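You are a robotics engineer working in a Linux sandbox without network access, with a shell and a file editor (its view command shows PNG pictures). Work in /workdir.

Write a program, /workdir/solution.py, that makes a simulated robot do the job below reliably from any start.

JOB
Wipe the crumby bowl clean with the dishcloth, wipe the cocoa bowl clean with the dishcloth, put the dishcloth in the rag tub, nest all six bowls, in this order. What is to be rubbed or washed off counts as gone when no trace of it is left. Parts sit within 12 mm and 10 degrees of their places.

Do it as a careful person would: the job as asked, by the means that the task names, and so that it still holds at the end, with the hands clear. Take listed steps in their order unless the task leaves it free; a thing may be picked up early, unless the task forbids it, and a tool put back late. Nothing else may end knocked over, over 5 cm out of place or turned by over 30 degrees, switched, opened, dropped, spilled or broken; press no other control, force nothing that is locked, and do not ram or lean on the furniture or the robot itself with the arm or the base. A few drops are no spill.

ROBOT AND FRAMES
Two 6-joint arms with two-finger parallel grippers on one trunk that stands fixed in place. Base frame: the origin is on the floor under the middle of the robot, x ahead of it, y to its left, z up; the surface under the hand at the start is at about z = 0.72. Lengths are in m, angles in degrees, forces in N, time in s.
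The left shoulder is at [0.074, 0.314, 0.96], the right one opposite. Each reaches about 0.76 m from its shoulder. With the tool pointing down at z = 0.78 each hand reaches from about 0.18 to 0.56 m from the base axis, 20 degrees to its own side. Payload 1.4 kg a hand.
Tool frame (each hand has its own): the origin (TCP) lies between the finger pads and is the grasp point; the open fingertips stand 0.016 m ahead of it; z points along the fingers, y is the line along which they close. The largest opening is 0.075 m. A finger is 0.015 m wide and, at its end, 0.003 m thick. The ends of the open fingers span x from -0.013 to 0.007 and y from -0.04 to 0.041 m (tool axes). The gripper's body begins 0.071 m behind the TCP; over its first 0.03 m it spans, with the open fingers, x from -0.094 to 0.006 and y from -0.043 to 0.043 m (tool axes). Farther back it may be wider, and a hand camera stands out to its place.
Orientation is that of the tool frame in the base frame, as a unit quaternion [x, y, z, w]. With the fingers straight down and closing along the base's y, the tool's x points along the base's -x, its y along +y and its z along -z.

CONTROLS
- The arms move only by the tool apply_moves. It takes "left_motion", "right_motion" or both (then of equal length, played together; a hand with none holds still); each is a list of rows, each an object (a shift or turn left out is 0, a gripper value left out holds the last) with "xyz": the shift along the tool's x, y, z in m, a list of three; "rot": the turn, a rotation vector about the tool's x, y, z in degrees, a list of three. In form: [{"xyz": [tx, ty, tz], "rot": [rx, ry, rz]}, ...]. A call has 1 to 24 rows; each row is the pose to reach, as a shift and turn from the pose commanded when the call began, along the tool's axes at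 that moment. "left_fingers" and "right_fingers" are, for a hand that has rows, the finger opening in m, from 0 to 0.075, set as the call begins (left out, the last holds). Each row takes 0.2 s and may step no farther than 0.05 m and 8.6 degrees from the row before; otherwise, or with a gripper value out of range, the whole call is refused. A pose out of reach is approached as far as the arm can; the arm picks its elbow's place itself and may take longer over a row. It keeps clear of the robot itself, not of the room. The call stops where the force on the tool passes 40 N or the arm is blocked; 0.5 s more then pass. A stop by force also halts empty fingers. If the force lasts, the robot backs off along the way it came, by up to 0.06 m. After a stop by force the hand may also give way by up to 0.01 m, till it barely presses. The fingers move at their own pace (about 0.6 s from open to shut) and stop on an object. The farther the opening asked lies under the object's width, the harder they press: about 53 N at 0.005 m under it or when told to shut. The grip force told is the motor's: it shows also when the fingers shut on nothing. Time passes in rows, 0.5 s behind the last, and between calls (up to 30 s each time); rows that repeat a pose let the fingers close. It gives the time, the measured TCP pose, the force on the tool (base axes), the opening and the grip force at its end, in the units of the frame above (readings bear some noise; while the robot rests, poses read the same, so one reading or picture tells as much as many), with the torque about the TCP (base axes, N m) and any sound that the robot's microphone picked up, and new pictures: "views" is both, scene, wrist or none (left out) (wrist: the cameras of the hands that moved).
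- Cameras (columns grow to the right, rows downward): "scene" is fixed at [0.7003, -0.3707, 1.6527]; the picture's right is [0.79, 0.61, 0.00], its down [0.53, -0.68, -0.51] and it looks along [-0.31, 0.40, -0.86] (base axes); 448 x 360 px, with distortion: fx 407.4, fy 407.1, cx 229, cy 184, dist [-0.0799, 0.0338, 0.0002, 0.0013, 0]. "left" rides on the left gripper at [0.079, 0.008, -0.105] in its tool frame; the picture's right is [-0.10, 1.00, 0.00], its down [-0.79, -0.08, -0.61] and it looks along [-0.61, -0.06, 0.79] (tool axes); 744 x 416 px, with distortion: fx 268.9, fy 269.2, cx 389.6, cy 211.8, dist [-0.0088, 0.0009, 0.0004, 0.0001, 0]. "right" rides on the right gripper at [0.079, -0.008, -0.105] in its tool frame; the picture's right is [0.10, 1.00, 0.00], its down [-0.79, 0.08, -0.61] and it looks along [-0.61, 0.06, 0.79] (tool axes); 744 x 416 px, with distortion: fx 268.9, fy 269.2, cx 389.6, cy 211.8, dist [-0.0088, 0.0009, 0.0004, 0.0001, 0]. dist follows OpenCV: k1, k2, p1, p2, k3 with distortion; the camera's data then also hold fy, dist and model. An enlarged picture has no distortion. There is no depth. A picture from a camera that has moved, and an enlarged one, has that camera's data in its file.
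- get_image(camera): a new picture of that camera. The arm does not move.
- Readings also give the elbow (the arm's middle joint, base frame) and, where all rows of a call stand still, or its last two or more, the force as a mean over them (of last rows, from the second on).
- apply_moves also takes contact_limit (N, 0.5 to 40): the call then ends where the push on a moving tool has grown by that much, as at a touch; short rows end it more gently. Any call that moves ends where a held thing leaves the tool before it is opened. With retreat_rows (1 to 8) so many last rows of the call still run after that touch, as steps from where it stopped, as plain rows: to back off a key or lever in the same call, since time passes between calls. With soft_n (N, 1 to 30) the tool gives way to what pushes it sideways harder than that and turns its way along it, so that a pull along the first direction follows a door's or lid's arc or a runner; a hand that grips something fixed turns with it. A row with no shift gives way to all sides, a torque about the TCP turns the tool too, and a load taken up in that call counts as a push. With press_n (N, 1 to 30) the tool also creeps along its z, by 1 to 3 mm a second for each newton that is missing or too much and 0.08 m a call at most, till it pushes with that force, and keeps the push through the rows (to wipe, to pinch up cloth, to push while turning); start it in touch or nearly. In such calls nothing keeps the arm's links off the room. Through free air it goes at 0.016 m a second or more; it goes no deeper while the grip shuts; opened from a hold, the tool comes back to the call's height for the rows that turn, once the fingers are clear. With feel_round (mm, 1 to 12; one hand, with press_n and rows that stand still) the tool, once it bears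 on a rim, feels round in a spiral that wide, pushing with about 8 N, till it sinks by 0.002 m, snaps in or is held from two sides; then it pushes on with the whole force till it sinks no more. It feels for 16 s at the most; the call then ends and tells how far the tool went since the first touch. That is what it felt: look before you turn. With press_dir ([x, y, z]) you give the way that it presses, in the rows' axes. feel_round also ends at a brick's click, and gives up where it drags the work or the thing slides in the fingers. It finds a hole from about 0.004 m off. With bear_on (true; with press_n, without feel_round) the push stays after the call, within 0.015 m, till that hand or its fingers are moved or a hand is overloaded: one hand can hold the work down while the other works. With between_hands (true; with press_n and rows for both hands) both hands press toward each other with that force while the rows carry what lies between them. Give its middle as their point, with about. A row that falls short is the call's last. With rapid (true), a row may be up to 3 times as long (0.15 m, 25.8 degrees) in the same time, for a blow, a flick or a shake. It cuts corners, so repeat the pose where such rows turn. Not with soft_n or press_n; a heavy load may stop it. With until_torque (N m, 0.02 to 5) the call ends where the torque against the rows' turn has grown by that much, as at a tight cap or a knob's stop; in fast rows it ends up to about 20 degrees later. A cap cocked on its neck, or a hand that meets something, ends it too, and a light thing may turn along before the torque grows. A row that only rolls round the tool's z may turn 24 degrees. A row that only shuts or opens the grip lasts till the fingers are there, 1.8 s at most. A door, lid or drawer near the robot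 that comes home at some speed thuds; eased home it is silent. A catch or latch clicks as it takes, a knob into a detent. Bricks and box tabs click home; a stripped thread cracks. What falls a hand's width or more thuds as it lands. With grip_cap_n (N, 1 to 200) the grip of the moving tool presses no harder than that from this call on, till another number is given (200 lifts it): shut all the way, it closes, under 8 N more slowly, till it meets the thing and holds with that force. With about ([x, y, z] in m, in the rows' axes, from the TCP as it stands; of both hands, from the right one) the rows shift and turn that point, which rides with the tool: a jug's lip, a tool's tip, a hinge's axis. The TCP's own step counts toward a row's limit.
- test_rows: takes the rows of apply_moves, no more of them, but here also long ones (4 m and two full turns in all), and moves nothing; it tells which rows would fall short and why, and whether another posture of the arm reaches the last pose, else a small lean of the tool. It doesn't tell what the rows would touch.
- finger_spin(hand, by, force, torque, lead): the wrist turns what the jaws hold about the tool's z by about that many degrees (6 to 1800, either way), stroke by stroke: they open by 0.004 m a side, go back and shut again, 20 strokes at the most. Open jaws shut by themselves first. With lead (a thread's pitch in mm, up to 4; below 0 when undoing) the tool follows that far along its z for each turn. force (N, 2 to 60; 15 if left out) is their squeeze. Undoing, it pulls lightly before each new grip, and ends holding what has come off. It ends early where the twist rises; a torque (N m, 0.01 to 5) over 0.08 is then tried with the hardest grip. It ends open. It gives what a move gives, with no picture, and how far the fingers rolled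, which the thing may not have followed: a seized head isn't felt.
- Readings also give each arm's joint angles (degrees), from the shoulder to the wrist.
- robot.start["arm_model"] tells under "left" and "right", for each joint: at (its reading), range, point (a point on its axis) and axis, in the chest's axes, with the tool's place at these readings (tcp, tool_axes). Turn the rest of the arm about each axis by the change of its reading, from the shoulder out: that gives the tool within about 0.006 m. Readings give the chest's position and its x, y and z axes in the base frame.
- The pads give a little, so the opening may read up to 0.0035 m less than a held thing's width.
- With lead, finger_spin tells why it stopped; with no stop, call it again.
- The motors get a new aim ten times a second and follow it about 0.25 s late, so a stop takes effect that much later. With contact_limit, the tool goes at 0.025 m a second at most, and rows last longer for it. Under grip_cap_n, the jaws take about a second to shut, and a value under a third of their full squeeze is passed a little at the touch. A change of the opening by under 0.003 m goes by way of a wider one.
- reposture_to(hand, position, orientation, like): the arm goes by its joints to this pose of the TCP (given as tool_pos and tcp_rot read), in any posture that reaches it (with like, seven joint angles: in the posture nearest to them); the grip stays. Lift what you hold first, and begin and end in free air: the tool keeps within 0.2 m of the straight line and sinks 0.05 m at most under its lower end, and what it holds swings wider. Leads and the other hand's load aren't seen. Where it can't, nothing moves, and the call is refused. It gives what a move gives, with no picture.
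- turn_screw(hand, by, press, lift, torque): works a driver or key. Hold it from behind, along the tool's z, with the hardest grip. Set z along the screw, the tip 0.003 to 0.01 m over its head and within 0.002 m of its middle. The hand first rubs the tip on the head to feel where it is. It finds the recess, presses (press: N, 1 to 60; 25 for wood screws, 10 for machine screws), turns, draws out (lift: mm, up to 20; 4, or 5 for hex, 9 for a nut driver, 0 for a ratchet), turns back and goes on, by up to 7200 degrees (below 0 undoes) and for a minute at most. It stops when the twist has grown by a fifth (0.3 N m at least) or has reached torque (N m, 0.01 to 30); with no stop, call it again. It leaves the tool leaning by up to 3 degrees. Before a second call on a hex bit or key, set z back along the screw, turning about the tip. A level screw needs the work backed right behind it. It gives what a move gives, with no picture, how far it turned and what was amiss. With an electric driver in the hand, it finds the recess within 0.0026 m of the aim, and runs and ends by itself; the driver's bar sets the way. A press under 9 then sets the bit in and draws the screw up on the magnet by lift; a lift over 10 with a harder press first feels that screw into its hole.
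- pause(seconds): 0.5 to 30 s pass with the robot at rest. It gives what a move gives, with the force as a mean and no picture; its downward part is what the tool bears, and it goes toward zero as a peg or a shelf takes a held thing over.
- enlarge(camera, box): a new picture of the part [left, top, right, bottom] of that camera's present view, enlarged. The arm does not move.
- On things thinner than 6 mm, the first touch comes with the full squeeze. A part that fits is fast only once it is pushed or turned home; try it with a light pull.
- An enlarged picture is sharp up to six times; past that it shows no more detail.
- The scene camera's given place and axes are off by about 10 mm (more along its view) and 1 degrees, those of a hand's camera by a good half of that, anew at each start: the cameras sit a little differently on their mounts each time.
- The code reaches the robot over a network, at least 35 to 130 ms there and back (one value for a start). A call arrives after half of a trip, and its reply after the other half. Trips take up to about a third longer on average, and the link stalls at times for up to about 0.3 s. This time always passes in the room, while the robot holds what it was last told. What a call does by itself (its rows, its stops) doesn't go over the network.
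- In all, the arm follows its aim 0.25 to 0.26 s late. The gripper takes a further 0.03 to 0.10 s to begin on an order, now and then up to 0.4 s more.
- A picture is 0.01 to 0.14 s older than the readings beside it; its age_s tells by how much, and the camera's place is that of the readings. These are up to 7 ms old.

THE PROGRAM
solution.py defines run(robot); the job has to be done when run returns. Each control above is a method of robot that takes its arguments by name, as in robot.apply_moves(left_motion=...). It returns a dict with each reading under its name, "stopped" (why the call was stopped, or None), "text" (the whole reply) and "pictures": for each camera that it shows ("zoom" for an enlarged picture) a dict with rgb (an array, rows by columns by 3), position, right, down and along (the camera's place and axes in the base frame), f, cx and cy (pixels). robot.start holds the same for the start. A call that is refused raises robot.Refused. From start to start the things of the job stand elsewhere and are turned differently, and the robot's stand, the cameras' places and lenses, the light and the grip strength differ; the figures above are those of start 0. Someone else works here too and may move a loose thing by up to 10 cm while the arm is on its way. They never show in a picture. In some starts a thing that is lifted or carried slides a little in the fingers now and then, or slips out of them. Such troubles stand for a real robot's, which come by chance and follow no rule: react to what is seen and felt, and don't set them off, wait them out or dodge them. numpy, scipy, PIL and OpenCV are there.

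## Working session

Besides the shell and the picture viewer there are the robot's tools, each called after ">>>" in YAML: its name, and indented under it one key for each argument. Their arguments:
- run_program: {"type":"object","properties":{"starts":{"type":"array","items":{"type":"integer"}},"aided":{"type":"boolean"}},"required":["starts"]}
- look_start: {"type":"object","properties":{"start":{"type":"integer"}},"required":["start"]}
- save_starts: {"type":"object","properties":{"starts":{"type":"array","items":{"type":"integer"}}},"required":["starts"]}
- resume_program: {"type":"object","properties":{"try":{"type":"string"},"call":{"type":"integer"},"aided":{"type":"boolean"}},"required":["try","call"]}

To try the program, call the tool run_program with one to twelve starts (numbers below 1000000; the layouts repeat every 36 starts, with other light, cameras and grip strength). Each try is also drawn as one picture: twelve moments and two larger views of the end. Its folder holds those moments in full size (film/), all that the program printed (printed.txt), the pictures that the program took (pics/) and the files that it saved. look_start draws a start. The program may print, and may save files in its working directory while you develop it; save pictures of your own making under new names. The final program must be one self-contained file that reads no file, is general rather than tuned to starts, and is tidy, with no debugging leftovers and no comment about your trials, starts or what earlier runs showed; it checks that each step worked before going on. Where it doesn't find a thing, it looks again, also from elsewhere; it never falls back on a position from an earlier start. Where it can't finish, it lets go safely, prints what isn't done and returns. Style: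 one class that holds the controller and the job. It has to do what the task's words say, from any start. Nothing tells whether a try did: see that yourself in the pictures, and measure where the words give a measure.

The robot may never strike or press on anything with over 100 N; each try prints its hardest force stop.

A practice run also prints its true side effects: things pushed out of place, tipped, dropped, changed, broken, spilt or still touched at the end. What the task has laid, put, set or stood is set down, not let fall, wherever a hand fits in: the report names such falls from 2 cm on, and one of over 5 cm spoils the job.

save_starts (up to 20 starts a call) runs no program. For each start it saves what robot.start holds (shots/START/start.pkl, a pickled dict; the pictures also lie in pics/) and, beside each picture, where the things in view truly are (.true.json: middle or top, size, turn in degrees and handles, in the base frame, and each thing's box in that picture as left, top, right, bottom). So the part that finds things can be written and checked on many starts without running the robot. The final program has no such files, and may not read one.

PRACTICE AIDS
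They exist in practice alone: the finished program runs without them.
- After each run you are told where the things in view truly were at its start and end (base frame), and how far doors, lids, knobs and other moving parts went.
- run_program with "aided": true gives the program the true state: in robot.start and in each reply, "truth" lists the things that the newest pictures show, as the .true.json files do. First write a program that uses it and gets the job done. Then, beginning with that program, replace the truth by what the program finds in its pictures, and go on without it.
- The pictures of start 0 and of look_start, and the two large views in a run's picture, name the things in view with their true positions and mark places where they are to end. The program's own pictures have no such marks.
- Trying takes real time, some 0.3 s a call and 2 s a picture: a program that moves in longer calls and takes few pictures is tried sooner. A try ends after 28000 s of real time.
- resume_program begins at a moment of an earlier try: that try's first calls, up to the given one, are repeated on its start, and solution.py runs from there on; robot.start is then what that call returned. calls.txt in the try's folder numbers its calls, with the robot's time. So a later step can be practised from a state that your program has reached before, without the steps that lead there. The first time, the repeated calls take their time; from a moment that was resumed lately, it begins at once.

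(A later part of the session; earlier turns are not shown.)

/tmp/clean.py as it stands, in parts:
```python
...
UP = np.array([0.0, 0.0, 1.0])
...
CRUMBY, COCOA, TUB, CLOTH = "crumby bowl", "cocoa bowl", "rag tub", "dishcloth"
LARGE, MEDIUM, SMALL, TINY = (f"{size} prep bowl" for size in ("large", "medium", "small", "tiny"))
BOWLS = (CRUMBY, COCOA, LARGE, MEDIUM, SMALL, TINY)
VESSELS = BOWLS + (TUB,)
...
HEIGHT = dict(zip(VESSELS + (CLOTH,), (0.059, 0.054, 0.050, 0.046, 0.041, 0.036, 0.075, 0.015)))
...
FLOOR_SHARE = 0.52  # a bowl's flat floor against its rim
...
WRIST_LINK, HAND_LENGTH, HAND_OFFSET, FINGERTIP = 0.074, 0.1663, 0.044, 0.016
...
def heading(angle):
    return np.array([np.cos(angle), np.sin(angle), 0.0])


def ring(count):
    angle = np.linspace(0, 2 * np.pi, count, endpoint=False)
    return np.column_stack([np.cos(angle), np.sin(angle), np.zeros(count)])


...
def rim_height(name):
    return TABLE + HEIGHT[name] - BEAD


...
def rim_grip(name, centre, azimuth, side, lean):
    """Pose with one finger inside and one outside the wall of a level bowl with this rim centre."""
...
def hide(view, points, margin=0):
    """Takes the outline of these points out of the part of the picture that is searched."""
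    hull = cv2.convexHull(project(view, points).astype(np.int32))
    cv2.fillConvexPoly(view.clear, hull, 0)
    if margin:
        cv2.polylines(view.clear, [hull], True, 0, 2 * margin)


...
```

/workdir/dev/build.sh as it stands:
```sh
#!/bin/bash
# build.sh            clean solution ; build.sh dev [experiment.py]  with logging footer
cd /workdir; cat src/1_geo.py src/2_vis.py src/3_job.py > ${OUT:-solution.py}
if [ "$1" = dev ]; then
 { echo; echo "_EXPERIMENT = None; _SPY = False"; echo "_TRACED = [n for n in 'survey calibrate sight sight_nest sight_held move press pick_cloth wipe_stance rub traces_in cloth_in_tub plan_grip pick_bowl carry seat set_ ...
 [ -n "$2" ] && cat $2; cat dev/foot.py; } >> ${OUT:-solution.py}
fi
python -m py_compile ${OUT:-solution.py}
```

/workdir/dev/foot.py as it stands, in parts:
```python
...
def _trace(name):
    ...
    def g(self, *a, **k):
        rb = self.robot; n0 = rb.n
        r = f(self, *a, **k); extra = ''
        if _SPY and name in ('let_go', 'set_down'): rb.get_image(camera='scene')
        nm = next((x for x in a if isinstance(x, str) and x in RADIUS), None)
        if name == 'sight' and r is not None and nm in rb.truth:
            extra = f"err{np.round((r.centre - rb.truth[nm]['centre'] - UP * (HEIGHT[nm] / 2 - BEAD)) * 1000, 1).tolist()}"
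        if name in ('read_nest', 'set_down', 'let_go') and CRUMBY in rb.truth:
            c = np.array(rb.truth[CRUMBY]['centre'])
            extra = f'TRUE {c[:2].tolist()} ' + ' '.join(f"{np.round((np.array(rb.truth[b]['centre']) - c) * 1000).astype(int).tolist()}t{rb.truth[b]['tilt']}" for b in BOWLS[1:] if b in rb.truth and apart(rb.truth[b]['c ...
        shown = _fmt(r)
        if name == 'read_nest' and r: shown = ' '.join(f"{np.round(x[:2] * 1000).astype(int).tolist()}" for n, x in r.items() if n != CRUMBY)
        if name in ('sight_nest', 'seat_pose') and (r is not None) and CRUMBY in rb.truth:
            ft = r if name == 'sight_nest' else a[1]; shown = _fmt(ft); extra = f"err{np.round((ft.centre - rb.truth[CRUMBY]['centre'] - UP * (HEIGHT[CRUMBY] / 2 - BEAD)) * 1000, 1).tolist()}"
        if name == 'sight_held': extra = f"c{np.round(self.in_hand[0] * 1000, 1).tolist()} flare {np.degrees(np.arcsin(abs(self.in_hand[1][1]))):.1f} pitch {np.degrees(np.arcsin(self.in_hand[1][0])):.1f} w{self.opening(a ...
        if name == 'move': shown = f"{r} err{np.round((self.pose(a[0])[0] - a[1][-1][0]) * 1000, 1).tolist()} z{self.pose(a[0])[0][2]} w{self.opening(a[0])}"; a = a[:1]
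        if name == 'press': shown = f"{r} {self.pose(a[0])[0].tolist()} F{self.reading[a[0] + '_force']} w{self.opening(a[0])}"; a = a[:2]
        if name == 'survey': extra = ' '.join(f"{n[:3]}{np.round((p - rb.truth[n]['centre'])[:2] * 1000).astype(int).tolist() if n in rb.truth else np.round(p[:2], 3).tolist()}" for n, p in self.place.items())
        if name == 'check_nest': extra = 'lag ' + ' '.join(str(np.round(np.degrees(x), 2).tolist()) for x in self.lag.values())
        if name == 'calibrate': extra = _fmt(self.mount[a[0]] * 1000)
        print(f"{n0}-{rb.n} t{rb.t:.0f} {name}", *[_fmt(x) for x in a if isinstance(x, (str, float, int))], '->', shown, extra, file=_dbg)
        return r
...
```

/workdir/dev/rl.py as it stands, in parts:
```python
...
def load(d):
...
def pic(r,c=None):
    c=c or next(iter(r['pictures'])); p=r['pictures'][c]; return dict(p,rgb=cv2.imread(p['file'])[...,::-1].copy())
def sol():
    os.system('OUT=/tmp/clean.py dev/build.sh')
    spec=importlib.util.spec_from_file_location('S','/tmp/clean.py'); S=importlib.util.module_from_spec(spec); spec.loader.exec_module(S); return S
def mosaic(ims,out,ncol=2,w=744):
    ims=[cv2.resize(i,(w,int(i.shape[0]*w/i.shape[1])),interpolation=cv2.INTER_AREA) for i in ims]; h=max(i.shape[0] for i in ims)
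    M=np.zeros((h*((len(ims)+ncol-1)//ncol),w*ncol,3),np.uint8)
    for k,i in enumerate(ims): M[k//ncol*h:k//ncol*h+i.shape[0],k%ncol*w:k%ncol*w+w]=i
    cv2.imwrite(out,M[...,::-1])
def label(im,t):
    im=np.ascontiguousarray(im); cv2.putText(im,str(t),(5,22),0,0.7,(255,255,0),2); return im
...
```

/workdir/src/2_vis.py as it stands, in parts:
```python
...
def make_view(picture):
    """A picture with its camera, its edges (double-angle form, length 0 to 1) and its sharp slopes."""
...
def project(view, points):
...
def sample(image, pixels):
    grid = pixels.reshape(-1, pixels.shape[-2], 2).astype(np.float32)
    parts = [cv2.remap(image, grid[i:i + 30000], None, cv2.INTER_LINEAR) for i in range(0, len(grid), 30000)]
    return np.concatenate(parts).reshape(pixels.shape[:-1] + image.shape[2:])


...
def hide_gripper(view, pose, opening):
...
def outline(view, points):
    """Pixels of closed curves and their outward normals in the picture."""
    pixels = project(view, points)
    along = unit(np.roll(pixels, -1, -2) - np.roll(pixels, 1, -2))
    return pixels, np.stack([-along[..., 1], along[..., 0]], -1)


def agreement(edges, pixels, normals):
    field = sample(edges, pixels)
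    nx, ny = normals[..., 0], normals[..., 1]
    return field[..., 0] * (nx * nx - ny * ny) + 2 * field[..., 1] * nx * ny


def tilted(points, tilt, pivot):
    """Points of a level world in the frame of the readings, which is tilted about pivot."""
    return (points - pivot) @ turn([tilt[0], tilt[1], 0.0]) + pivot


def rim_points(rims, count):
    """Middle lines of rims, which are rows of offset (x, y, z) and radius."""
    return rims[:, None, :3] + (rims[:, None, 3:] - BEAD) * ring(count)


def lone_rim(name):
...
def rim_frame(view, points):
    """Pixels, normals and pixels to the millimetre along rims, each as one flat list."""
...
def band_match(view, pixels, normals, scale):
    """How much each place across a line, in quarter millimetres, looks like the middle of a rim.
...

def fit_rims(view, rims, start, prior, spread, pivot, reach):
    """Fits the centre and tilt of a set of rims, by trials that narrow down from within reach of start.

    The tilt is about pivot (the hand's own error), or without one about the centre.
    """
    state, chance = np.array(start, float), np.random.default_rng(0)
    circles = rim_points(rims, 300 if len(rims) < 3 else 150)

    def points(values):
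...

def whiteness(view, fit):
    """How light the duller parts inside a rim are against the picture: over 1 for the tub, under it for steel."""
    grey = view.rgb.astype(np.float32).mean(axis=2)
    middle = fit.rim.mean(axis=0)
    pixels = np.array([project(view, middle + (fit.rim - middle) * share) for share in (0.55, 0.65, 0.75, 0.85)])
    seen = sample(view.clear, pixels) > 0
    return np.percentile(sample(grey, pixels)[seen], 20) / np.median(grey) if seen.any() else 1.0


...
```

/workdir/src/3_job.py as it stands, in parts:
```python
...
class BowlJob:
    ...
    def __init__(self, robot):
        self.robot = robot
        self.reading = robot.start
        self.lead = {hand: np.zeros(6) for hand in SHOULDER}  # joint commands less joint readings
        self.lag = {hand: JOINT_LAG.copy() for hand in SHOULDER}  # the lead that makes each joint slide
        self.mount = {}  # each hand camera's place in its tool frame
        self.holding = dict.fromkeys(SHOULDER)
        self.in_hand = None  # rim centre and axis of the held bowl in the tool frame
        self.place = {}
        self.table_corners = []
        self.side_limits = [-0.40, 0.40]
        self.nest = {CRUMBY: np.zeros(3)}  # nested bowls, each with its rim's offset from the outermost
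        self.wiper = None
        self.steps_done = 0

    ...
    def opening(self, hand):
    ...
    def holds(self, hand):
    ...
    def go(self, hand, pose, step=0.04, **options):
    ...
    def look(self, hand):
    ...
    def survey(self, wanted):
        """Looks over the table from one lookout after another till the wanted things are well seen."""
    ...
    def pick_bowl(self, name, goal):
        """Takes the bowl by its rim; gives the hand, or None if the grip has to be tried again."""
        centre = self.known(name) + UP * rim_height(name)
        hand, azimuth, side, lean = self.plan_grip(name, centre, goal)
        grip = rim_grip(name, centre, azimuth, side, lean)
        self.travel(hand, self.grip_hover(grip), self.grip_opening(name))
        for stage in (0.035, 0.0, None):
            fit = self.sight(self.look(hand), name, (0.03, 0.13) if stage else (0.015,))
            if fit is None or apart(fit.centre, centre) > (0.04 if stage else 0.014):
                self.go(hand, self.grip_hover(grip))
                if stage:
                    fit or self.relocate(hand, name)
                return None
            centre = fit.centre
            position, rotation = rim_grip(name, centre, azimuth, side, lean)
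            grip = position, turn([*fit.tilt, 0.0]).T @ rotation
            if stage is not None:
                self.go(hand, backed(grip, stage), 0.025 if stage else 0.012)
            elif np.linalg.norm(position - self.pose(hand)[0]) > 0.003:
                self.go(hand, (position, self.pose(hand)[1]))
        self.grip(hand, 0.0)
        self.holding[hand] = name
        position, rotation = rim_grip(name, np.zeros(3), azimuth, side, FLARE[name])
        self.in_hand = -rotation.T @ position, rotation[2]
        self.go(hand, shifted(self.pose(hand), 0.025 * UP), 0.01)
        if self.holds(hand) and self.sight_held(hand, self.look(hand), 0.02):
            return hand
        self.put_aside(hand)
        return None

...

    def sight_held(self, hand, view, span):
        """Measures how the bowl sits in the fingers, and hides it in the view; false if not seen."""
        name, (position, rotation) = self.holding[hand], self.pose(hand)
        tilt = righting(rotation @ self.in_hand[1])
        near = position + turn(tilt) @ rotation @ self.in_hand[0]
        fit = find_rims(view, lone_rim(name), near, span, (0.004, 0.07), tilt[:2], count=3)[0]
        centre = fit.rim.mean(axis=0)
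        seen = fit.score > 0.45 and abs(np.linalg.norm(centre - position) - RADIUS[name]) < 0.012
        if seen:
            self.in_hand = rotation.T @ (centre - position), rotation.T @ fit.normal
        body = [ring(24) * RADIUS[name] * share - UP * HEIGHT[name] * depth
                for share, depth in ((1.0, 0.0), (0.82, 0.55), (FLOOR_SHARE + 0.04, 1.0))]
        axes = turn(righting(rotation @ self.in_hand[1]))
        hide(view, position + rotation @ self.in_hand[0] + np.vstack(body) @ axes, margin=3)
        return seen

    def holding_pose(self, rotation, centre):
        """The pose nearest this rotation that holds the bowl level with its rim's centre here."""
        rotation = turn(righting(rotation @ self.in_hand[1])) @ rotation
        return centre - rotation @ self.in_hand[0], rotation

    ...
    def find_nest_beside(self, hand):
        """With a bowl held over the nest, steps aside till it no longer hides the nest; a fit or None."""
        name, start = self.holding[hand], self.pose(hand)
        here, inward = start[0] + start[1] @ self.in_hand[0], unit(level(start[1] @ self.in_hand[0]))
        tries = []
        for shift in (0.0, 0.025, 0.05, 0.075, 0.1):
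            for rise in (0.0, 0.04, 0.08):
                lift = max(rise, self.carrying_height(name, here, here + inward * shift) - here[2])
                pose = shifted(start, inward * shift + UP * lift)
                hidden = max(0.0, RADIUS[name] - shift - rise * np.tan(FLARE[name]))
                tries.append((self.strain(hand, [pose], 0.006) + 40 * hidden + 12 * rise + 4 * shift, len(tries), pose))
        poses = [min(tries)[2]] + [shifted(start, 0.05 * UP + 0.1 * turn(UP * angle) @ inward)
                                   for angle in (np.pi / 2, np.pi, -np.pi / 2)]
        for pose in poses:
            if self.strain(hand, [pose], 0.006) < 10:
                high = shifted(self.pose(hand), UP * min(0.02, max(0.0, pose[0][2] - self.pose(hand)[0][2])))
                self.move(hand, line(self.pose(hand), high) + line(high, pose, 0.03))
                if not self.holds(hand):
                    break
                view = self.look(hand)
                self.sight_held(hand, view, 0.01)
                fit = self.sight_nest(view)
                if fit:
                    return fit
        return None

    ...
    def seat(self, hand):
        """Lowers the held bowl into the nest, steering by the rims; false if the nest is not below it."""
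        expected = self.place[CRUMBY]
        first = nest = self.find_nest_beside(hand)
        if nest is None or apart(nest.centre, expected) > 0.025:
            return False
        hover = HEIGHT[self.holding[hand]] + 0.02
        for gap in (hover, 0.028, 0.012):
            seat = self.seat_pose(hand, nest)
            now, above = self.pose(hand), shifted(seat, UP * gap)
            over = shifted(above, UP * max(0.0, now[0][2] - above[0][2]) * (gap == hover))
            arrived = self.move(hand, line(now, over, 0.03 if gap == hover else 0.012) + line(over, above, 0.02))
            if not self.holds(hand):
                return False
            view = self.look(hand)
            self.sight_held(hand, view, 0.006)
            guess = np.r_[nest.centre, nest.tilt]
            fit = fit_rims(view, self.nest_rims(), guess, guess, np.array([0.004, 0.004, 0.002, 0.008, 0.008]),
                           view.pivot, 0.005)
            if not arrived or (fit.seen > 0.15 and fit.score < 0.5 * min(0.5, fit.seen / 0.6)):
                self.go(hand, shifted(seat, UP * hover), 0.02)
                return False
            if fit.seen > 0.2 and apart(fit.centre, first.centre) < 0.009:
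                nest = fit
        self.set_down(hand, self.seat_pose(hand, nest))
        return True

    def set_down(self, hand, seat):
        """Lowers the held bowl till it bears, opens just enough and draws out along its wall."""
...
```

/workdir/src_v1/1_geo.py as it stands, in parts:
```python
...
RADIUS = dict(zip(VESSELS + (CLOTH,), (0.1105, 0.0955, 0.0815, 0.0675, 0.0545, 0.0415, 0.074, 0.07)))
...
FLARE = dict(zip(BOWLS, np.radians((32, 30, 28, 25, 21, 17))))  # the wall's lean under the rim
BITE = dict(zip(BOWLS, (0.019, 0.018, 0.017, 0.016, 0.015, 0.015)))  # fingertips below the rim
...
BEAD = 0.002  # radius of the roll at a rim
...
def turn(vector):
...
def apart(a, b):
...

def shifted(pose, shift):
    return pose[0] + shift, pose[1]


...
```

```bash
cd /workdir
cp -r src src_v2
python - <<'E'
import re
s=open('src/2_vis.py').read()
a=s.index('def fit_rims('); b=s.index('def whiteness(')
new='''def refine(view, shape, start, prior, spread, reach):
    """Fits the five values from which shape makes rims, by trials that narrow down from within reach of start."""
    state, chance = np.array(start, float), np.random.default_rng(0)
    for span in (1000 * reach, 2.0):
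        pixels, normals, scale = rim_frame(view, shape(state))
        match, seen = band_match(view, pixels, normals, scale)
        effect = np.hstack([((project(view, shape(state + 1e-4 * axis)).reshape(-1, 1, 2) - pixels) * normals).sum(2)
                            for axis in np.eye(5)]) / (1e-4 * scale)
        effect = effect[1::3]
        firmness = effect[seen].T @ effect[seen] / max(seen.sum(), 1) + np.diag((0.5 * span / spread) ** 2)
        stride = np.linalg.cholesky(np.linalg.inv(firmness)).T
        best, width = np.zeros((1, 5)), span / 4
        for blur, keep in ((0.25 * span, 30), (0.15 * span, 12), (0.1 * span, 6)):
            steps = chance.normal(size=(len(best), 2400 // len(best), 5)) @ stride
            trials = np.vstack([best, (best[:, None] + width * steps).reshape(-1, 5)])
            columns = np.rint(4 * trials @ effect.T).clip(-52, 52).astype(np.int32) + 64
            soft = cv2.GaussianBlur(match, (0, 0), 2.8 * blur, sigmaY=0.01)
            merit = soft.take(columns + 129 * np.arange(len(soft), dtype=np.int32)).mean(axis=1)
            order = np.argsort(0.003 * (((state + trials - prior) / spread) ** 2).sum(axis=1) - merit)
            best, fitness, width = trials[order[:keep]], merit[order[0]], 0.35 * blur
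        state = state + best[0]
    pixels, normals, scale = (part[1::3] for part in rim_frame(view, shape(state)))
    band = pixels + (np.linspace(-2.6, 2.6, 9) * scale)[..., None] * normals
    strength = np.linalg.norm(sample(view.edges, band), axis=-1)
    aligned = (agreement(view.edges, band, normals) / (strength + 1e-6)).clip(0) ** 8
    support = np.clip((strength * (1.3 * aligned - 0.3)).mean(axis=1) / 0.25, -1, 1) @ seen
    score = (0.5 * support + 0.8 * len(seen) * fitness) / max(seen.sum(), 0.3 * len(seen))
    return SimpleNamespace(state=state, rim=shape(state)[0, ::3], seen=seen.mean(), score=score)


def fit_rims(view, rims, start, prior, spread, pivot, reach):
    """Fits the centre and tilt of a set of rims.

    The tilt is about pivot (the hand's own error), or without one about the centre.
    """
    circles = rim_points(rims, 300 if len(rims) < 3 else 150)
    fit = refine(view, lambda values: tilted(values[:3] + circles, values[3:], values[:3] if pivot is None else pivot),
                 start, prior, spread, reach)
    fit.centre, fit.tilt = fit.state[:3], fit.state[3:]
    fit.score -= 0.02 * (((fit.state - prior) / spread)[2:] ** 2).sum()
    return fit


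def softened(view, pixels):
    return cv2.GaussianBlur(view.edges * view.clear[..., None], (0, 0), max(0.8, pixels))


def rough_match(view, edges, rims):
    """How well each set of rims, given as points, lies on edges."""
    pixels, normals = outline(view, rims)
    seen = sample(view.clear, pixels) > 0
    return ((agreement(edges, pixels, normals) * seen).sum(axis=(-1, -2))
            / np.maximum(seen.sum(axis=(-1, -2)), 0.55 * rims.shape[-2] * rims.shape[-3]))


def peaks(scores, count):
    """Indices of the highest local peaks of a table of scores."""
    places = np.argwhere(scores >= cv2.dilate(scores, np.ones((3, 3))))
    return sorted(map(tuple, places), key=lambda at: -scores[at])[:count]


def find_rims(view, rims, near, span, doubt=(0.007, 0.05), tilt=(0.0, 0.0), loose=False, count=5):
    """Fits, best first, of a set of rims within span of a guessed centre.

    doubt is that of the height and of the tilt; loose rims may be tilted by themselves.
    """
    distance, radius = np.linalg.norm(near - view.eye), rims[0, 3]
    step = float(np.clip(distance * 0.016, 0.0025, 0.0055))
    axis = np.arange(-int(span / step), int(span / step) + 1) * step
    flat = near + np.stack(np.meshgrid(axis, axis, [0.0], indexing="ij"), -1)[:, :, 0]
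    scale_doubt = (doubt[0] + doubt[1] * apart(near, view.pivot)) / max(view.eye[2] - near[2], 0.05)
    layers = int(np.clip(round(1.5 * scale_doubt * radius / step), 0, 3))
    depths = np.arange(-layers, layers + 1)[:, None] * step / radius
    centres = flat[:, :, None] + depths * (flat - view.eye)[:, :, None]
    edges, circles = softened(view, 0.55 * step * view.f[0] / distance), rim_points(rims, 36 if len(rims) < 3 else 20)
    scores = np.full(centres.shape[:3], -1.0, np.float32)
    framed = (np.abs(project(view, flat) - view.centre) < 1.15 * view.centre).all(axis=-1) | (span < 0.05)
    for index in np.flatnonzero(framed.any(axis=1)):
        row = centres[index, framed[index]][..., None, None, :]
        scores[index, framed[index]] = rough_match(view, edges, tilted(row + circles, tilt, row if loose else view.pivot))
    spread = np.array([0.2, 0.2, doubt[0], doubt[1], doubt[1]])
    fits = [fit_rims(view, rims, np.r_[centres[at][scores[at].argmax()], tilt], np.r_[flat[at], tilt], spread,
                     None if loose else view.pivot, 0.009) for at in peaks(scores.max(axis=2), count)]
    return sorted(fits, key=lambda fit: -fit.score)


def find_held(view, pose, name, grasp, looseness):
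    """Fits the grasp, as held_bowl takes it, of a rim that runs between the fingers."""
    circle = rim_points(lone_rim(name), 300)

    def shape(values, stride=1):
        centre, axes = held_bowl(name, values)
        return pose[0] + (centre + circle[:, ::stride] @ axes.T) @ pose[1].T

    spread = np.array([0.002, 0.0007, 0.006, 0.1, 0.1]) * [1, 1, looseness, looseness, looseness]
    angles = np.linspace(-2, 2, 1 + 2 * int(8 * looseness)) * spread[3]
    guesses = grasp + np.array([[[[0, 0, slide, flare, pitch] for slide in np.linspace(-2, 2, 7) * spread[2]]
                                 for pitch in angles] for flare in angles])
    rims = np.array([shape(guess, 10) for guess in guesses.reshape(-1, 5)])
    scores = rough_match(view, softened(view, 2.5), rims).reshape(guesses.shape[:3]).astype(np.float32)
    return max((refine(view, shape, guesses[at][scores[at].argmax()], grasp, spread, 0.006)
                for at in peaks(scores.max(axis=2), 3)), key=lambda fit: fit.score)


'''
open('src/2_vis.py','w').write(s[:a]+new+s[b:])
g=open('src/1_geo.py').read()
g=g.replace('''def shifted(pose, shift):''','''def held_bowl(name, grasp):
    """Rim centre and axes of a held bowl in the tool frame.

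    The grasp is the rim's point between the fingers, the wall's flare (signed by its side) and the pitch.
    """
    axes = turn([0.0, grasp[4], 0.0]) @ turn([grasp[3], 0.0, 0.0]) @ np.diag([-1.0, 1.0, -1.0])
    return grasp[:3] + np.sign(grasp[3]) * (RADIUS[name] - BEAD) * axes[:, 1], axes


def shifted(pose, shift):''')
open('src/1_geo.py','w').write(g)
E
cat > dev/views.py <<'E'
"""calibrated views of a logged run"""
import sys,re; sys.path.insert(0,'dev')
from rl import *
from scipy.spatial.transform import Rotation as Rot
S=sol()
class Run:
    def __init__(s,run):
        s.L=load(run); s.dbg=open(f'runs/{run}/dbg.txt').read().split('\n'); s.M={}
        for line in s.dbg:
            m=re.match(r'\S+ \S+ calibrate (\w+) -> None (.*)',line)
            if m: s.M[m[1]]=np.array(eval(m[2]))/1000
    def reading(s,n):
        while 'left_tool_pos' not in s.L[n][2]: n-=1
        return s.L[n][2]
    def view(s,n):
        r=s.L[n][2]; h=next(iter(r['pictures'])); h=s.L[n][1].get('camera',h); q=s.reading(n)
        pose=(np.array(q[h+'_tool_pos']),Rot.from_quat(q[h+'_tcp_rot']).as_matrix())
        v=S.make_view(pic(r)); v.eye,v.pivot=pose[0]+pose[1]@s.M[h],pose[0]; S.hide_gripper(v,pose,q[h+'_gripper_width']); v.pose=pose; v.hand=h; v.w=q[h+'_gripper_width']
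        return v
    def truth(s,n):
        T={}
        for _,_,r in s.L[:n+1]:
            for t in r.get('truth') or []:
                if 'centre' in t and ('bowl' in t['name'] or 'tub' in t['name']): T[min(S.VESSELS,key=lambda k:abs(2*S.RADIUS[k]-t['size'][0]))]=t
        return T
def draw(v,*rims,g=0.7):
    im=(255*(v.rgb/255)**g).astype(np.uint8).copy()
    for k,r in enumerate(rims):
        for p in S.project(v,r).reshape(-1,2)[::2]: cv2.circle(im,tuple(np.round(p).astype(int).tolist()),1,[(255,0,0),(0,255,0),(0,120,255),(255,255,0)][k%4],-1)
    return im
E
cat > /tmp/f.py <<'E'
import sys,time; sys.path.insert(0,'dev')
from views import *
ims=[]
for st in (0,2,5,10,17,23):
    R=Run(f'009_start{st}'); name=None; last=None
    for line in R.dbg:
        m=re.match(r'\S+ \S+ plan_grip (.*) -> \((\w+), ([\d.]+), (-?1)',line)
        if m: name=m[1]; side=int(m[4])
        m=re.match(r'(\d+)-\d+ \S+ sight_held (\w+) (\S+) -> (\w+) (.*)',line)
        if m:
            n=int(m[1])
            if st==0 and 70<n<220 or st==2 and n>84 or st==23 and 24<n<50: continue
            v=R.view(n); first=m[3]=='0.020'
            if first: g=np.array([-0.003,0,0.016-0.002-S.BITE[name]+.004,-side*S.FLARE[name],0])
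            t=time.process_time(); f=S.find_held(v,v.pose,name,g,1.0 if first else 0.6)
            if f.score>.45: g=f.state
            print(st,n,name[:5],m[4][0],np.round(f.state[:3]*1000,1),np.round(np.degrees(f.state[3:]),1),f's{f.score:.2f} v{f.seen:.2f} w{v.w}',np.round(S.held_bowl(name,f.state)[0]*1000,1),f'{time.process_time()-t:.2f}')
            if (st,n) in ((0,48),(2,61),(2,81),(23,21),(0,252),(5,139)): ims.append(label(draw(v,f.rim),(st,n)))
mosaic(ims,'dev/a.png')
E
OMP_NUM_THREADS=1 python /tmp/f.py
```

```text
0 20 cocoa T [-5.2  0.5 -0.1] [32.4  2.4] s0.86 v0.71 w0.0073 [-3.1 79.4 50. ] 0.26
0 23 cocoa T [-5.7  0.7  5.6] [31.9  3. ] s0.72 v0.72 w0.0073 [-3. 80. 55.] 0.15
0 25 cocoa T [-5.8  0.9  5.5] [31.9  3.2] s0.78 v0.71 w0.0073 [-3.1 80.3 54.9] 0.15
0 27 cocoa T [-6.1  0.8  5.2] [32.1  3.2] s0.76 v0.71 w0.0073 [-3.3 80.  54.8] 0.12
0 29 cocoa T [-7.3  0.9  5.8] [32.   2.9] s0.74 v0.71 w0.0073 [-4.8 80.2 55.3] 0.15
0 48 large F [ 0.7 -0.5  4.5] [36.9 -1. ] s0.88 v0.57 w0.0056 [-0.2 63.1 52.3] 0.22
0 64 large F [ 0.9 -0.7  2.2] [36.6 -1.1] s0.89 v0.58 w0.0058 [-0.  63.1 49.6] 0.23
0 225 large T [-2.4 -0.5  1.2] [33.6 -0.6] s0.89 v0.58 w0.0058 [-2.9 65.7 45.2] 0.24
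0 228 large T [-2.6 -0.4  1.5] [33.9 -0.9] s0.73 v0.59 w0.0058 [-3.3 65.5 45.8] 0.07
0 230 large T [-2.3 -0.6 -0. ] [34.3 -0.6] s0.81 v0.59 w0.0058 [-2.8 65.1 44.8] 0.15
0 232 large T [-2.8 -0.6  0.4] [34.1 -0.8] s0.79 v0.59 w0.0058 [-3.4 65.2 45. ] 0.20
0 234 large T [-2.4 -0.8 -0.6] [34.6 -0.3] s0.83 v0.59 w0.0058 [-2.7 64.6 44.6] 0.11
0 252 mediu T [-5.3  0.1  4.5] [-22.4   4.5] s0.63 v0.71 w0.0054 [ -3.3 -60.5  29.4] 0.29
0 255 mediu T [-5.7  0.   5.5] [-23.2   5. ] s0.78 v0.71 w0.0054 [ -3.5 -60.2  31.2] 0.13
0 257 mediu T [-6.   0.4  4.3] [-24.1   5.2] s0.74 v0.71 w0.0054 [ -3.6 -59.4  31. ] 0.15
0 259 mediu T [-6.2  0.4  5.7] [-24.2   5.3] s0.69 v0.71 w0.0053 [ -3.7 -59.4  32.5] 0.08
0 261 mediu T [-4.6  0.3  2.1] [-25.7   5.7] s0.67 v0.71 w0.0053 [ -1.8 -58.7  30.4] 0.18
2 29 cocoa T [-2.5 -0.3  1.2] [33.8  0.7] s0.79 v0.68 w0.0066 [-1.9 77.4 53.2] 0.28
2 32 cocoa T [-3.3 -0.5  2.6] [34.3  0.7] s0.62 v0.68 w0.0065 [-2.7 76.8 55.2] 0.14
2 34 cocoa T [-3.2 -0.2  3.6] [34.   0.3] s0.64 v0.72 w0.0065 [-2.9 77.3 55.8] 0.11
2 36 cocoa T [-2.5 -0.4  1.2] [34.6  0.7] s0.66 v0.69 w0.0065 [-1.9 76.5 54.2] 0.12
2 38 cocoa T [-2.4 -0.6  1.4] [34.6  0.9] s0.72 v0.67 w0.0065 [-1.6 76.4 54.5] 0.16
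2 61 large F [-1.   0.5  1. ] [-33.    1.2] s0.86 v0.62 w0.0062 [ -0.2 -66.2  44.4] 0.32
2 81 large T [0.1 0.2 0.7] [-34.1   1.4] s0.91 v0.60 w0.0057 [  1.2 -65.6  45.2] 0.29
2 84 large F [0.4 0.5 4.4] [-42.    3.4] s0.35 v0.58 w0.0024 [  3.5 -58.5  57.5] 0.15
5 28 cocoa T [-6.4  0.4  0.7] [33.1  6.4] s0.75 v0.64 w0.0069 [-0.8 78.8 51.4] 0.32
5 31 cocoa T [-7.2  0.4  3.8] [32.7  6.1] s0.69 v0.63 w0.0069 [-1.8 79.  54.1] 0.11
5 33 cocoa T [-7.8  0.2  7.9] [32.   7.7] s0.60 v0.66 w0.0069 [-1.2 79.4 57. ] 0.10
5 35 cocoa T [-7.7  0.6  9.6] [31.8  7.4] s0.64 v0.66 w0.0069 [-1.4 80.1 58.5] 0.20
5 37 cocoa T [-7.2  1.3  9.4] [32.1  7.2] s0.65 v0.66 w0.0069 [-0.9 80.5 58.7] 0.20
5 56 large T [-4.3 -0.5  1.5] [34.3  0.8] s0.85 v0.55 w0.0069 [-3.6 65.1 46.3] 0.32
5 59 large T [-3.9 -0.4  2.3] [34.6  0.5] s0.77 v0.55 w0.0069 [-3.5 65.  47.5] 0.20
5 61 large T [-3.9 -0.6  2.7] [34.6  0.4] s0.85 v0.54 w0.0068 [-3.6 64.8 47.8] 0.20
5 63 large T [-4.2 -0.6  2.3] [34.8  0.7] s0.86 v0.54 w0.0068 [-3.6 64.6 47.7] 0.20
5 65 large T [-3.7 -0.5  1.5] [35.   0.7] s0.82 v0.54 w0.0068 [-3.1 64.5 47.1] 0.20
5 82 mediu T [-5.9 -0.8  4.2] [22.1  3. ] s0.69 v0.72 w0.0061 [-4.7 59.9 28.8] 0.32
5 85 mediu T [-6.1 -1.   3.5] [22.7  3.6] s0.73 v0.70 w0.0061 [-4.5 59.4 28.7] 0.20
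5 87 mediu T [-6.3 -1.3  2.9] [22.9  3.5] s0.74 v0.70 w0.006 [-4.7 59.1 28.4] 0.11
5 89 mediu F [-5.9 -2.  -1.1] [24.   4.6] s0.69 v0.70 w0.006 [-3.7 57.9 25.4] 0.14
5 91 mediu T [-5.6 -2.  -0.5] [23.8  4.5] s0.69 v0.70 w0.006 [-3.5 57.9 25.8] 0.21
5 110 small T [-4.6 -0.5  7.8] [-18.1   1.1] s0.79 v0.66 w0.0072 [ -4.3 -50.4  24.1] 0.34
5 113 small T [-4.7 -0.7  9.1] [-18.1   0.7] s0.74 v0.68 w0.0072 [ -4.5 -50.6  25.4] 0.13
5 115 small T [-4.2 -0.8  7. ] [-18.9   1. ] s0.71 v0.68 w0.0072 [ -3.9 -50.5  24. ] 0.21
5 117 small T [-4.9 -0.7  8. ] [-18.3   1.5] s0.69 v0.68 w0.0072 [ -4.4 -50.6  24.4] 0.14
5 119 small F [-3.8 -0.8  6. ] [-18.5  -0.9] s0.65 v0.67 w0.0072 [ -4.1 -50.6  22.6] 0.16
5 139 tiny  T [-6.3 -0.2  6. ] [-18.1   0.7] s0.86 v0.62 w0.007 [ -6.2 -37.7  18.2] 0.26
5 142 tiny  T [-6.3 -0.1  7.5] [-17.3   1.3] s0.89 v0.62 w0.0068 [ -6.1 -37.8  19.2] 0.13
5 144 tiny  T [-5.5 -0.3  4.5] [-19.5   2.1] s0.75 v0.61 w0.0068 [ -5.  -37.6  17.7] 0.15
5 146 tiny  T [-5.2 -0.1  4.1] [-19.4   1.8] s0.69 v0.62 w0.0068 [ -4.7 -37.3  17.2] 0.15
5 148 tiny  T [-5.5 -0.4  6. ] [-18.5   1.5] s0.78 v0.62 w0.0068 [ -5.1 -37.8  18.5] 0.22
10 28 cocoa F [-9.1 -0.1  4.5] [35.5  1.5] s0.99 v0.64 w0.0058 [-7.7 76.  58.7] 0.36
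10 45 cocoa T [-1.8 -1.2 -0.8] [34.3 -0.2] s0.97 v0.61 w0.0057 [-1.9 76.  51.9] 0.28
10 48 cocoa T [-2.3 -0.7 -0.4] [34.9 -0.1] s0.68 v0.61 w0.0057 [-2.4 76.  53.1] 0.10
10 50 cocoa T [-1.7 -0.8 -0.3] [34.9 -0.2] s0.69 v0.61 w0.0057 [-1.9 75.9 53.2] 0.15
10 52 cocoa T [-2.7 -0.8  0.2] [34.7 -0.1] s0.72 v0.61 w0.0057 [-2.8 76.  53.4] 0.11
10 54 cocoa T [-3.5 -0.6  3.7] [34.2  0.7] s0.67 v0.61 w0.0057 [-2.9 76.7 56.2] 0.16
10 72 large T [-1.6 -1.   4. ] [-32.7   0.6] s0.93 v0.73 w0.007 [ -1.1 -67.9  46.9] 0.31
10 75 large T [-1.5 -1.4  5.3] [-33.4   0.2] s0.75 v0.73 w0.007 [ -1.4 -67.8  49.1] 0.11
10 77 large T [-1.3 -1.8  4.8] [-34.5   0. ] s0.85 v0.73 w0.007 [ -1.3 -67.3  49.8] 0.20
10 79 large T [-1.6 -1.2  5.5] [-34.7   0.4] s0.82 v0.73 w0.007 [ -1.3 -66.5  50.8] 0.16
10 81 large T [-1.6 -1.6  5.8] [-34.7   0.2] s0.87 v0.73 w0.007 [ -1.5 -66.9  51.1] 0.11
10 83 large T [-1.4 -1.7  5.6] [-34.9  -0.2] s0.92 v0.73 w0.007 [ -1.5 -66.9  51.1] 0.07
10 85 large T [-1.1 -2.   8.6] [-34.5  -0. ] s0.74 v0.73 w0.007 [ -1.2 -67.5  53.6] 0.16
10 103 mediu T [-4.5 -0.2  4.6] [25.5  0.6] s0.64 v0.71 w0.0066 [-4.2 58.9 32.8] 0.24
10 106 mediu T [-5.  -0.4  4.9] [26.3  0.6] s0.62 v0.71 w0.0069 [-4.7 58.3 34. ] 0.19
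10 108 mediu T [-5.  -0.6  3.6] [27.1  0.6] s0.66 v0.71 w0.0069 [-4.7 57.7 33.5] 0.18
10 110 mediu T [-3.9 -0.5  2. ] [28.9 -0.3] s0.54 v0.71 w0.0068 [-4.1 56.8 33.7] 0.20
10 112 mediu F [-3.3 -0.6  0.1] [29.2  1.5] s0.68 v0.70 w0.0068 [-2.5 56.6 32.1] 0.20
10 131 small T [-4.3 -0.2  4.9] [19.   2.4] s0.66 v0.69 w0.0062 [-3.6 49.4 21.9] 0.31
10 134 small T [-4.4 -1.1  5.1] [18.8  2.7] s0.65 v0.70 w0.0062 [-3.6 48.6 22.1] 0.15
10 136 small T [-4.6 -0.9  5.5] [18.7  2.5] s0.66 v0.69 w0.0062 [-3.9 48.9 22.3] 0.10
10 138 small T [-4.6 -0.9  5.8] [18.9  2.3] s0.58 v0.69 w0.0062 [-4.  48.8 22.8] 0.20
10 140 small T [-4.5 -1.4  5.5] [18.8  2.8] s0.67 v0.68 w0.0062 [-3.7 48.3 22.4] 0.21
10 159 tiny  T [-5.3 -0.5  6.5] [-18.5   3.6] s0.79 v0.64 w0.0069 [ -4.5 -37.9  19. ] 0.34
10 162 tiny  T [-5.5 -1.4  4.4] [-20.8   3.8] s0.82 v0.63 w0.0069 [ -4.5 -38.3  18.4] 0.13
10 164 tiny  T [-5.8 -1.2  5.3] [-20.6   3.9] s0.76 v0.63 w0.0069 [ -4.9 -38.2  19.1] 0.20
10 166 tiny  T [-5.  -1.6  2.9] [-21.6   2. ] s0.64 v0.63 w0.0069 [ -4.5 -38.3  17.4] 0.17
10 168 tiny  T [-6.2 -2.4  7.2] [-20.8   2.7] s0.75 v0.64 w0.0069 [ -5.5 -39.3  21.2] 0.14
17 19 cocoa T [-9.3  0.8  0.9] [34.1  0.7] s0.88 v0.59 w0.0062 [-8.6 78.2 53.3] 0.24
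17 22 cocoa T [-11.9   0.8   4.9] [33.7  1.9] s0.65 v0.64 w0.0062 [-10.2  78.6  56.7] 0.18
17 24 cocoa T [-11.4   0.8   6.6] [33.3  2. ] s0.70 v0.65 w0.0062 [-9.7 79.  57.8] 0.14
17 26 cocoa T [-11.    0.5   5.5] [33.5  1.8] s0.75 v0.63 w0.0062 [-9.3 78.5 57.1] 0.14
17 28 cocoa T [-11.8  -0.6   4.3] [33.5  2.3] s0.82 v0.63 w0.0062 [-9.8 77.4 55.8] 0.15
17 48 large T [-5.6  0.9 -1.5] [-31.1   1.3] s0.86 v0.69 w0.0053 [ -4.6 -67.1  39.6] 0.36
17 51 large T [-6.1  1.1 -1.6] [-31.2   1.7] s0.78 v0.68 w0.0053 [ -4.9 -66.9  39.6] 0.12
17 53 large T [-5.8  0.8 -1.9] [-31.6   1.6] s0.78 v0.68 w0.0053 [ -4.7 -67.   39.7] 0.18
17 55 large T [-6.2  0.4  0.4] [-31.3   1.2] s0.84 v0.68 w0.0053 [ -5.3 -67.6  41.6] 0.08
17 57 large T [-5.6  0.4 -0.5] [-31.4   1.4] s0.82 v0.68 w0.0053 [ -4.6 -67.4  41. ] 0.13
17 75 mediu T [-8.1  0.6  0.5] [-21.    2.7] s0.67 v0.67 w0.0061 [ -7.  -60.6  23.9] 0.26
17 78 mediu F [-6.8  0.7 -0.8] [-30.4   4.6] s0.77 v0.67 w0.0053 [ -4.1 -55.7  32.3] 0.20
17 80 mediu F [-6.7  0.5 -0.7] [-30.6   4.5] s0.77 v0.67 w0.0053 [ -4.1 -55.9  32.6] 0.07
17 82 mediu T [-7.2 -0.3  2.6] [-29.3   4.8] s0.75 v0.67 w0.0053 [ -4.5 -57.4  34.5] 0.15
17 84 mediu T [-7.1 -0.8  3.1] [-29.8   4.3] s0.73 v0.67 w0.0053 [ -4.6 -57.6  35.6] 0.11
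17 103 small T [-4.  -1.6  4.4] [18.9  1. ] s0.77 v0.72 w0.0059 [-3.7 48.1 21.4] 0.25
17 106 small T [-4.1 -1.7  4.6] [18.9  1. ] s0.73 v0.71 w0.0059 [-3.8 48.  21.6] 0.11
17 108 small T [-3.4 -2.   3.5] [19.9  1.8] s0.58 v0.70 w0.0059 [-2.8 47.3 21.4] 0.20
17 110 small T [-3.8 -1.6  3.2] [19.6  1.3] s0.72 v0.72 w0.0059 [-3.4 47.9 20.8] 0.20
17 112 small T [-3.2 -1.6  1.2] [20.6  0.3] s0.75 v0.72 w0.0059 [-3.1 47.5 19.6] 0.20
17 133 tiny  T [-4.1  0.7  8.3] [20.1 -0.3] s0.93 v0.65 w0.0067 [-4.2 37.8 21.9] 0.31
17 136 tiny  T [-5.   0.8  9.5] [20.8 -1.3] s0.81 v0.65 w0.0066 [-5.3 37.7 23.5] 0.15
17 138 tiny  T [-3.7  1.1  7.1] [19.1 -3.6] s0.61 v0.66 w0.0066 [-4.5 38.4 20. ] 0.15
17 140 tiny  T [-4.4  1.1  8.5] [21.2 -0.2] s0.64 v0.65 w0.0066 [-4.5 37.9 22.7] 0.16
17 142 tiny  T [-5.1  0.9 10.5] [20.1 -0.8] s0.78 v0.66 w0.0066 [-5.3 38.  24. ] 0.11
23 21 cocoa T [-5.   1.1 -0. ] [33.   2.9] s0.64 v0.71 w0.0059 [-2.4 79.5 50.9] 0.34
23 24 cocoa F [-3.7  1.7 -5.8] [32.8  7.5] s0.28 v0.64 w0.0043 [ 2.9 80.3 44.5] 0.20
23 84 cocoa T [-9.2  0.7 -0.5] [32.2  2.3] s0.75 v0.59 w0.0067 [-7.2 79.8 49.3] 0.32
23 87 cocoa T [-10.7  -0.3   0.6] [33.2  1.1] s0.56 v0.61 w0.0053 [-9.7 77.9 51.8] 0.20
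23 89 cocoa T [-10.6  -1.   -1.4] [33.3  1.6] s0.65 v0.62 w0.0053 [-9.2 77.2 49.9] 0.20
23 91 cocoa T [-10.9  -1.4  -2.4] [33.3  1.5] s0.69 v0.63 w0.0053 [-9.5 76.8 48.9] 0.15
23 93 cocoa T [-10.9  -1.3  -2.7] [33.3  1.7] s0.70 v0.63 w0.0053 [-9.3 76.8 48.6] 0.19
23 110 large T [-8.1 -0.7 -0.9] [32.1  3.1] s0.69 v0.73 w0.007 [-5.9 66.6 41.3] 0.33
23 113 large T [-8.1 -1.2 -1.3] [32.3  3.5] s0.66 v0.73 w0.007 [-5.5 66.  41.1] 0.11
23 115 large T [-8.  -1.1 -1.3] [32.5  3.6] s0.74 v0.73 w0.0068 [-5.4 65.9 41.4] 0.10
23 117 large T [-8.  -0.6 -0.3] [32.2  3.1] s0.76 v0.73 w0.0068 [-5.7 66.6 42.1] 0.15
23 119 large T [-7.7 -0.9 -0.6] [32.6  3.3] s0.71 v0.75 w0.0068 [-5.2 66.  42.2] 0.20
```

View /workdir/dev/a.png

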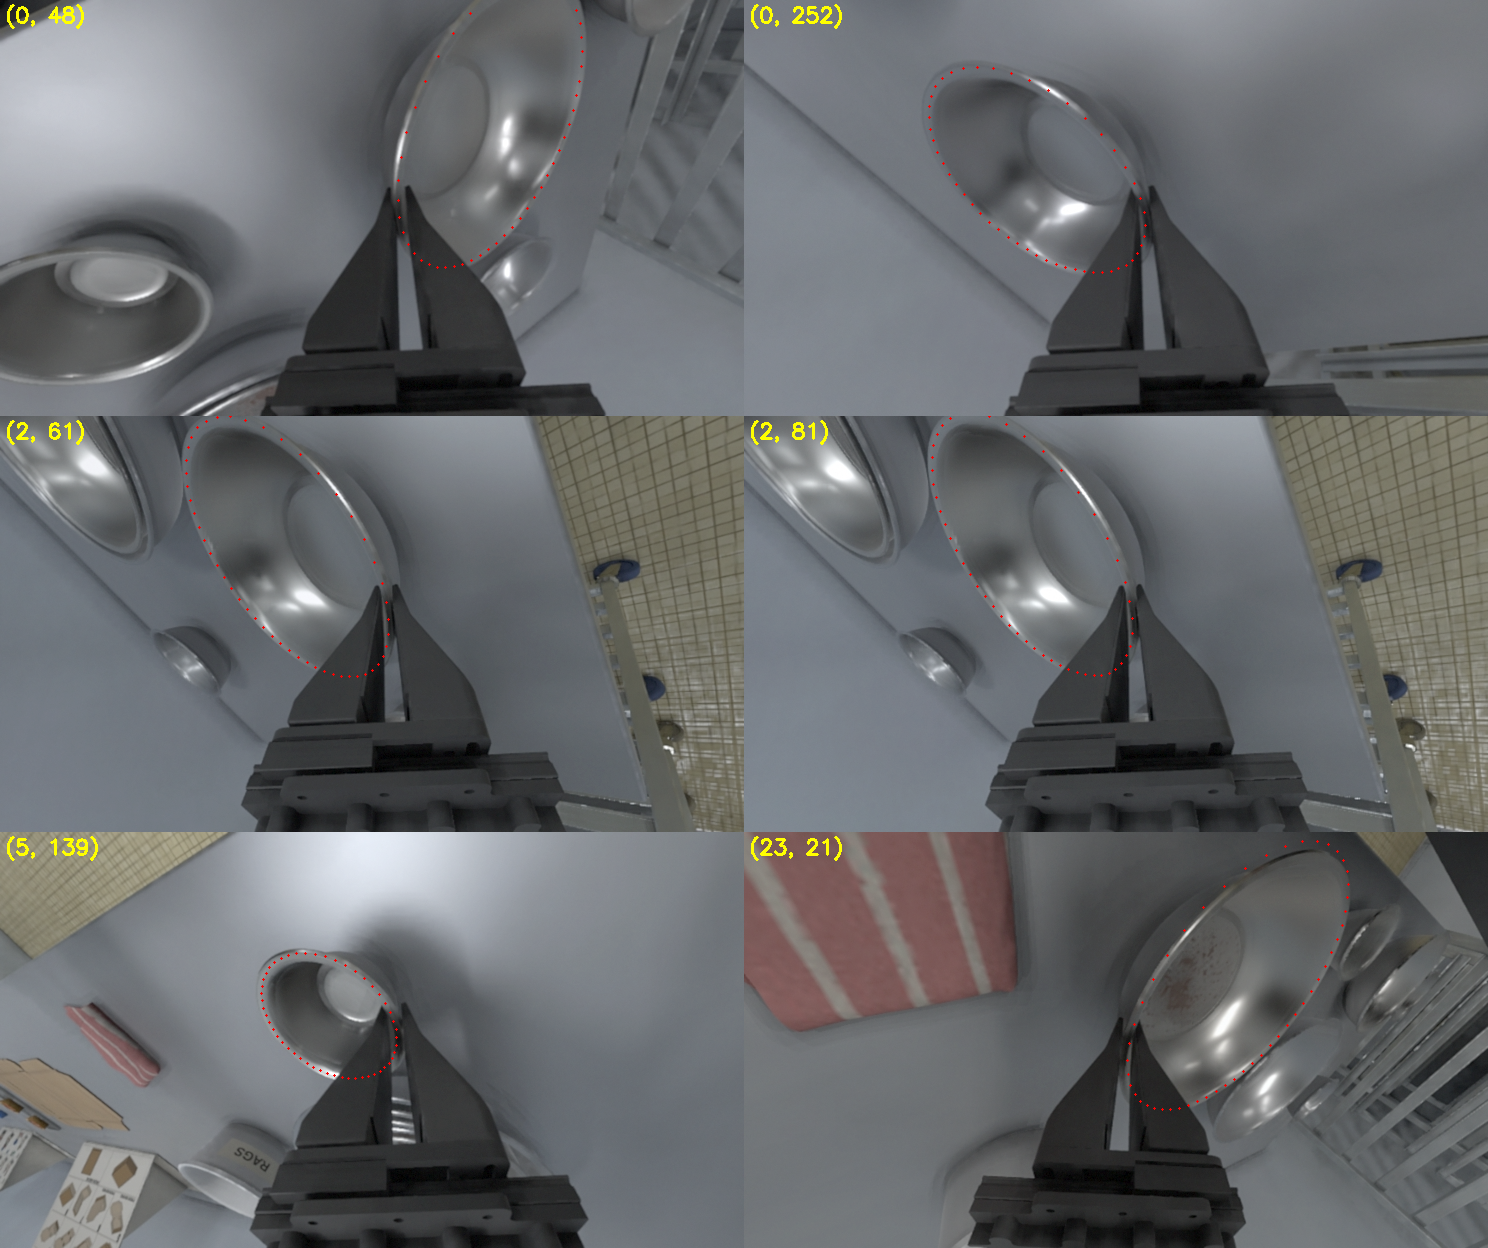

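```bash
cd /workdir; python - <<'E'
s=open('src/3_job.py').read()
s=s.replace("        self.in_hand = None  # rim centre and axis of the held bowl in the tool frame\n","        self.grasp = None  # how the held bowl sits in the fingers, as held_bowl takes it\n")
s=s.replace('''        position, rotation = rim_grip(name, np.zeros(3), azimuth, side, FLARE[name])
        self.in_hand = -rotation.T @ position, rotation[2]
''','''        self.grasp = np.array([-0.004, 0.0, FINGERTIP + 2 * BEAD - BITE[name], -side * FLARE[name], 0.0])
''')
s=s.replace("self.sight_held(hand, self.look(hand), 0.02)","self.sight_held(hand, self.look(hand))")
s=s.replace("self.sight_held(hand, view, 0.01)","self.sight_held(hand, view)").replace("self.sight_held(hand, view, 0.006)","self.sight_held(hand, view)")
a=s.index("    def sight_held("); b=s.index("    def holding_pose(")
s=s[:a]+'''    @property
    def in_hand(self):
        """Rim centre and upward axis of the held bowl in the tool frame."""
        centre, axes = held_bowl(next(name for name in self.holding.values() if name in BOWLS), self.grasp)
        return centre, axes[:, 2]

    def sight_held(self, hand, view):
        """Measures how the bowl sits in the fingers, and hides it in the view; false if not seen."""
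        name, (position, rotation) = self.holding[hand], self.pose(hand)
        fit = find_held(view, (position, rotation), name, np.r_[-0.004, 0.0, self.grasp[2:]], 1.0)
        if fit.score > 0.45:
            self.grasp = fit.state
        centre, axes = held_bowl(name, self.grasp)
        body = [ring(24) * RADIUS[name] * share - UP * HEIGHT[name] * depth
                for share, depth in ((1.0, 0.0), (0.82, 0.55), (FLOOR_SHARE + 0.04, 1.0))]
        hide(view, position + (centre + np.vstack(body) @ axes.T) @ rotation.T, margin=3)
        return fit.score > 0.45

'''+s[b:]
open('src/3_job.py','w').write(s)
f=open('dev/foot.py').read()
a=f.index("        if name == 'sight_held'"); b=f.index("        if name == 'move'")
f=f[:a]+"        if name == 'sight_held': extra = f\"p{np.round(self.grasp[:3] * 1000, 1).tolist()} a{np.round(np.degrees(self.grasp[3:]), 1).tolist()} w{self.opening(a[0])} F{self.reading[a[0] + '_grip_force']}\"\n"+f[b:]
open('dev/foot.py','w').write(f)
E
cat > dev/x_grip.py <<'E'
def _grip(job):
    BITE.update({COCOA: 0.032, LARGE: 0.027, MEDIUM: 0.026})
    FLARE.update({COCOA: np.radians(37), LARGE: np.radians(35), MEDIUM: np.radians(28)})
    try:
        job.survey(VESSELS)
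        for name in (COCOA, LARGE, MEDIUM):
            spot = job.place[name]
            hand = job.pick_bowl(name, spot) or job.pick_bowl(name, job.place[name])
            if not hand: continue
            base = job.pose(hand); spot = job.place[name]
            for k in range(8):
                d = UP * 0.065 + heading(k * 2.4) * 0.045 * (k < 7)
                job.go(hand, shifted(base, d), 0.025)
                if not job.holds(hand): break
                if not job.sight_held(hand, job.look(hand)): break
            if job.holds(hand):
                job.set_down(hand, job.holding_pose(job.pose(hand)[1], spot + UP * rim_height(name)))
            job.robot.get_image(camera='scene')
    except (RuntimeError, job.robot.Refused) as trouble:
        print('STOP', trouble)
_EXPERIMENT = _grip
E
dev/build.sh dev dev/x_grip.py
```

```text
(no output)
```

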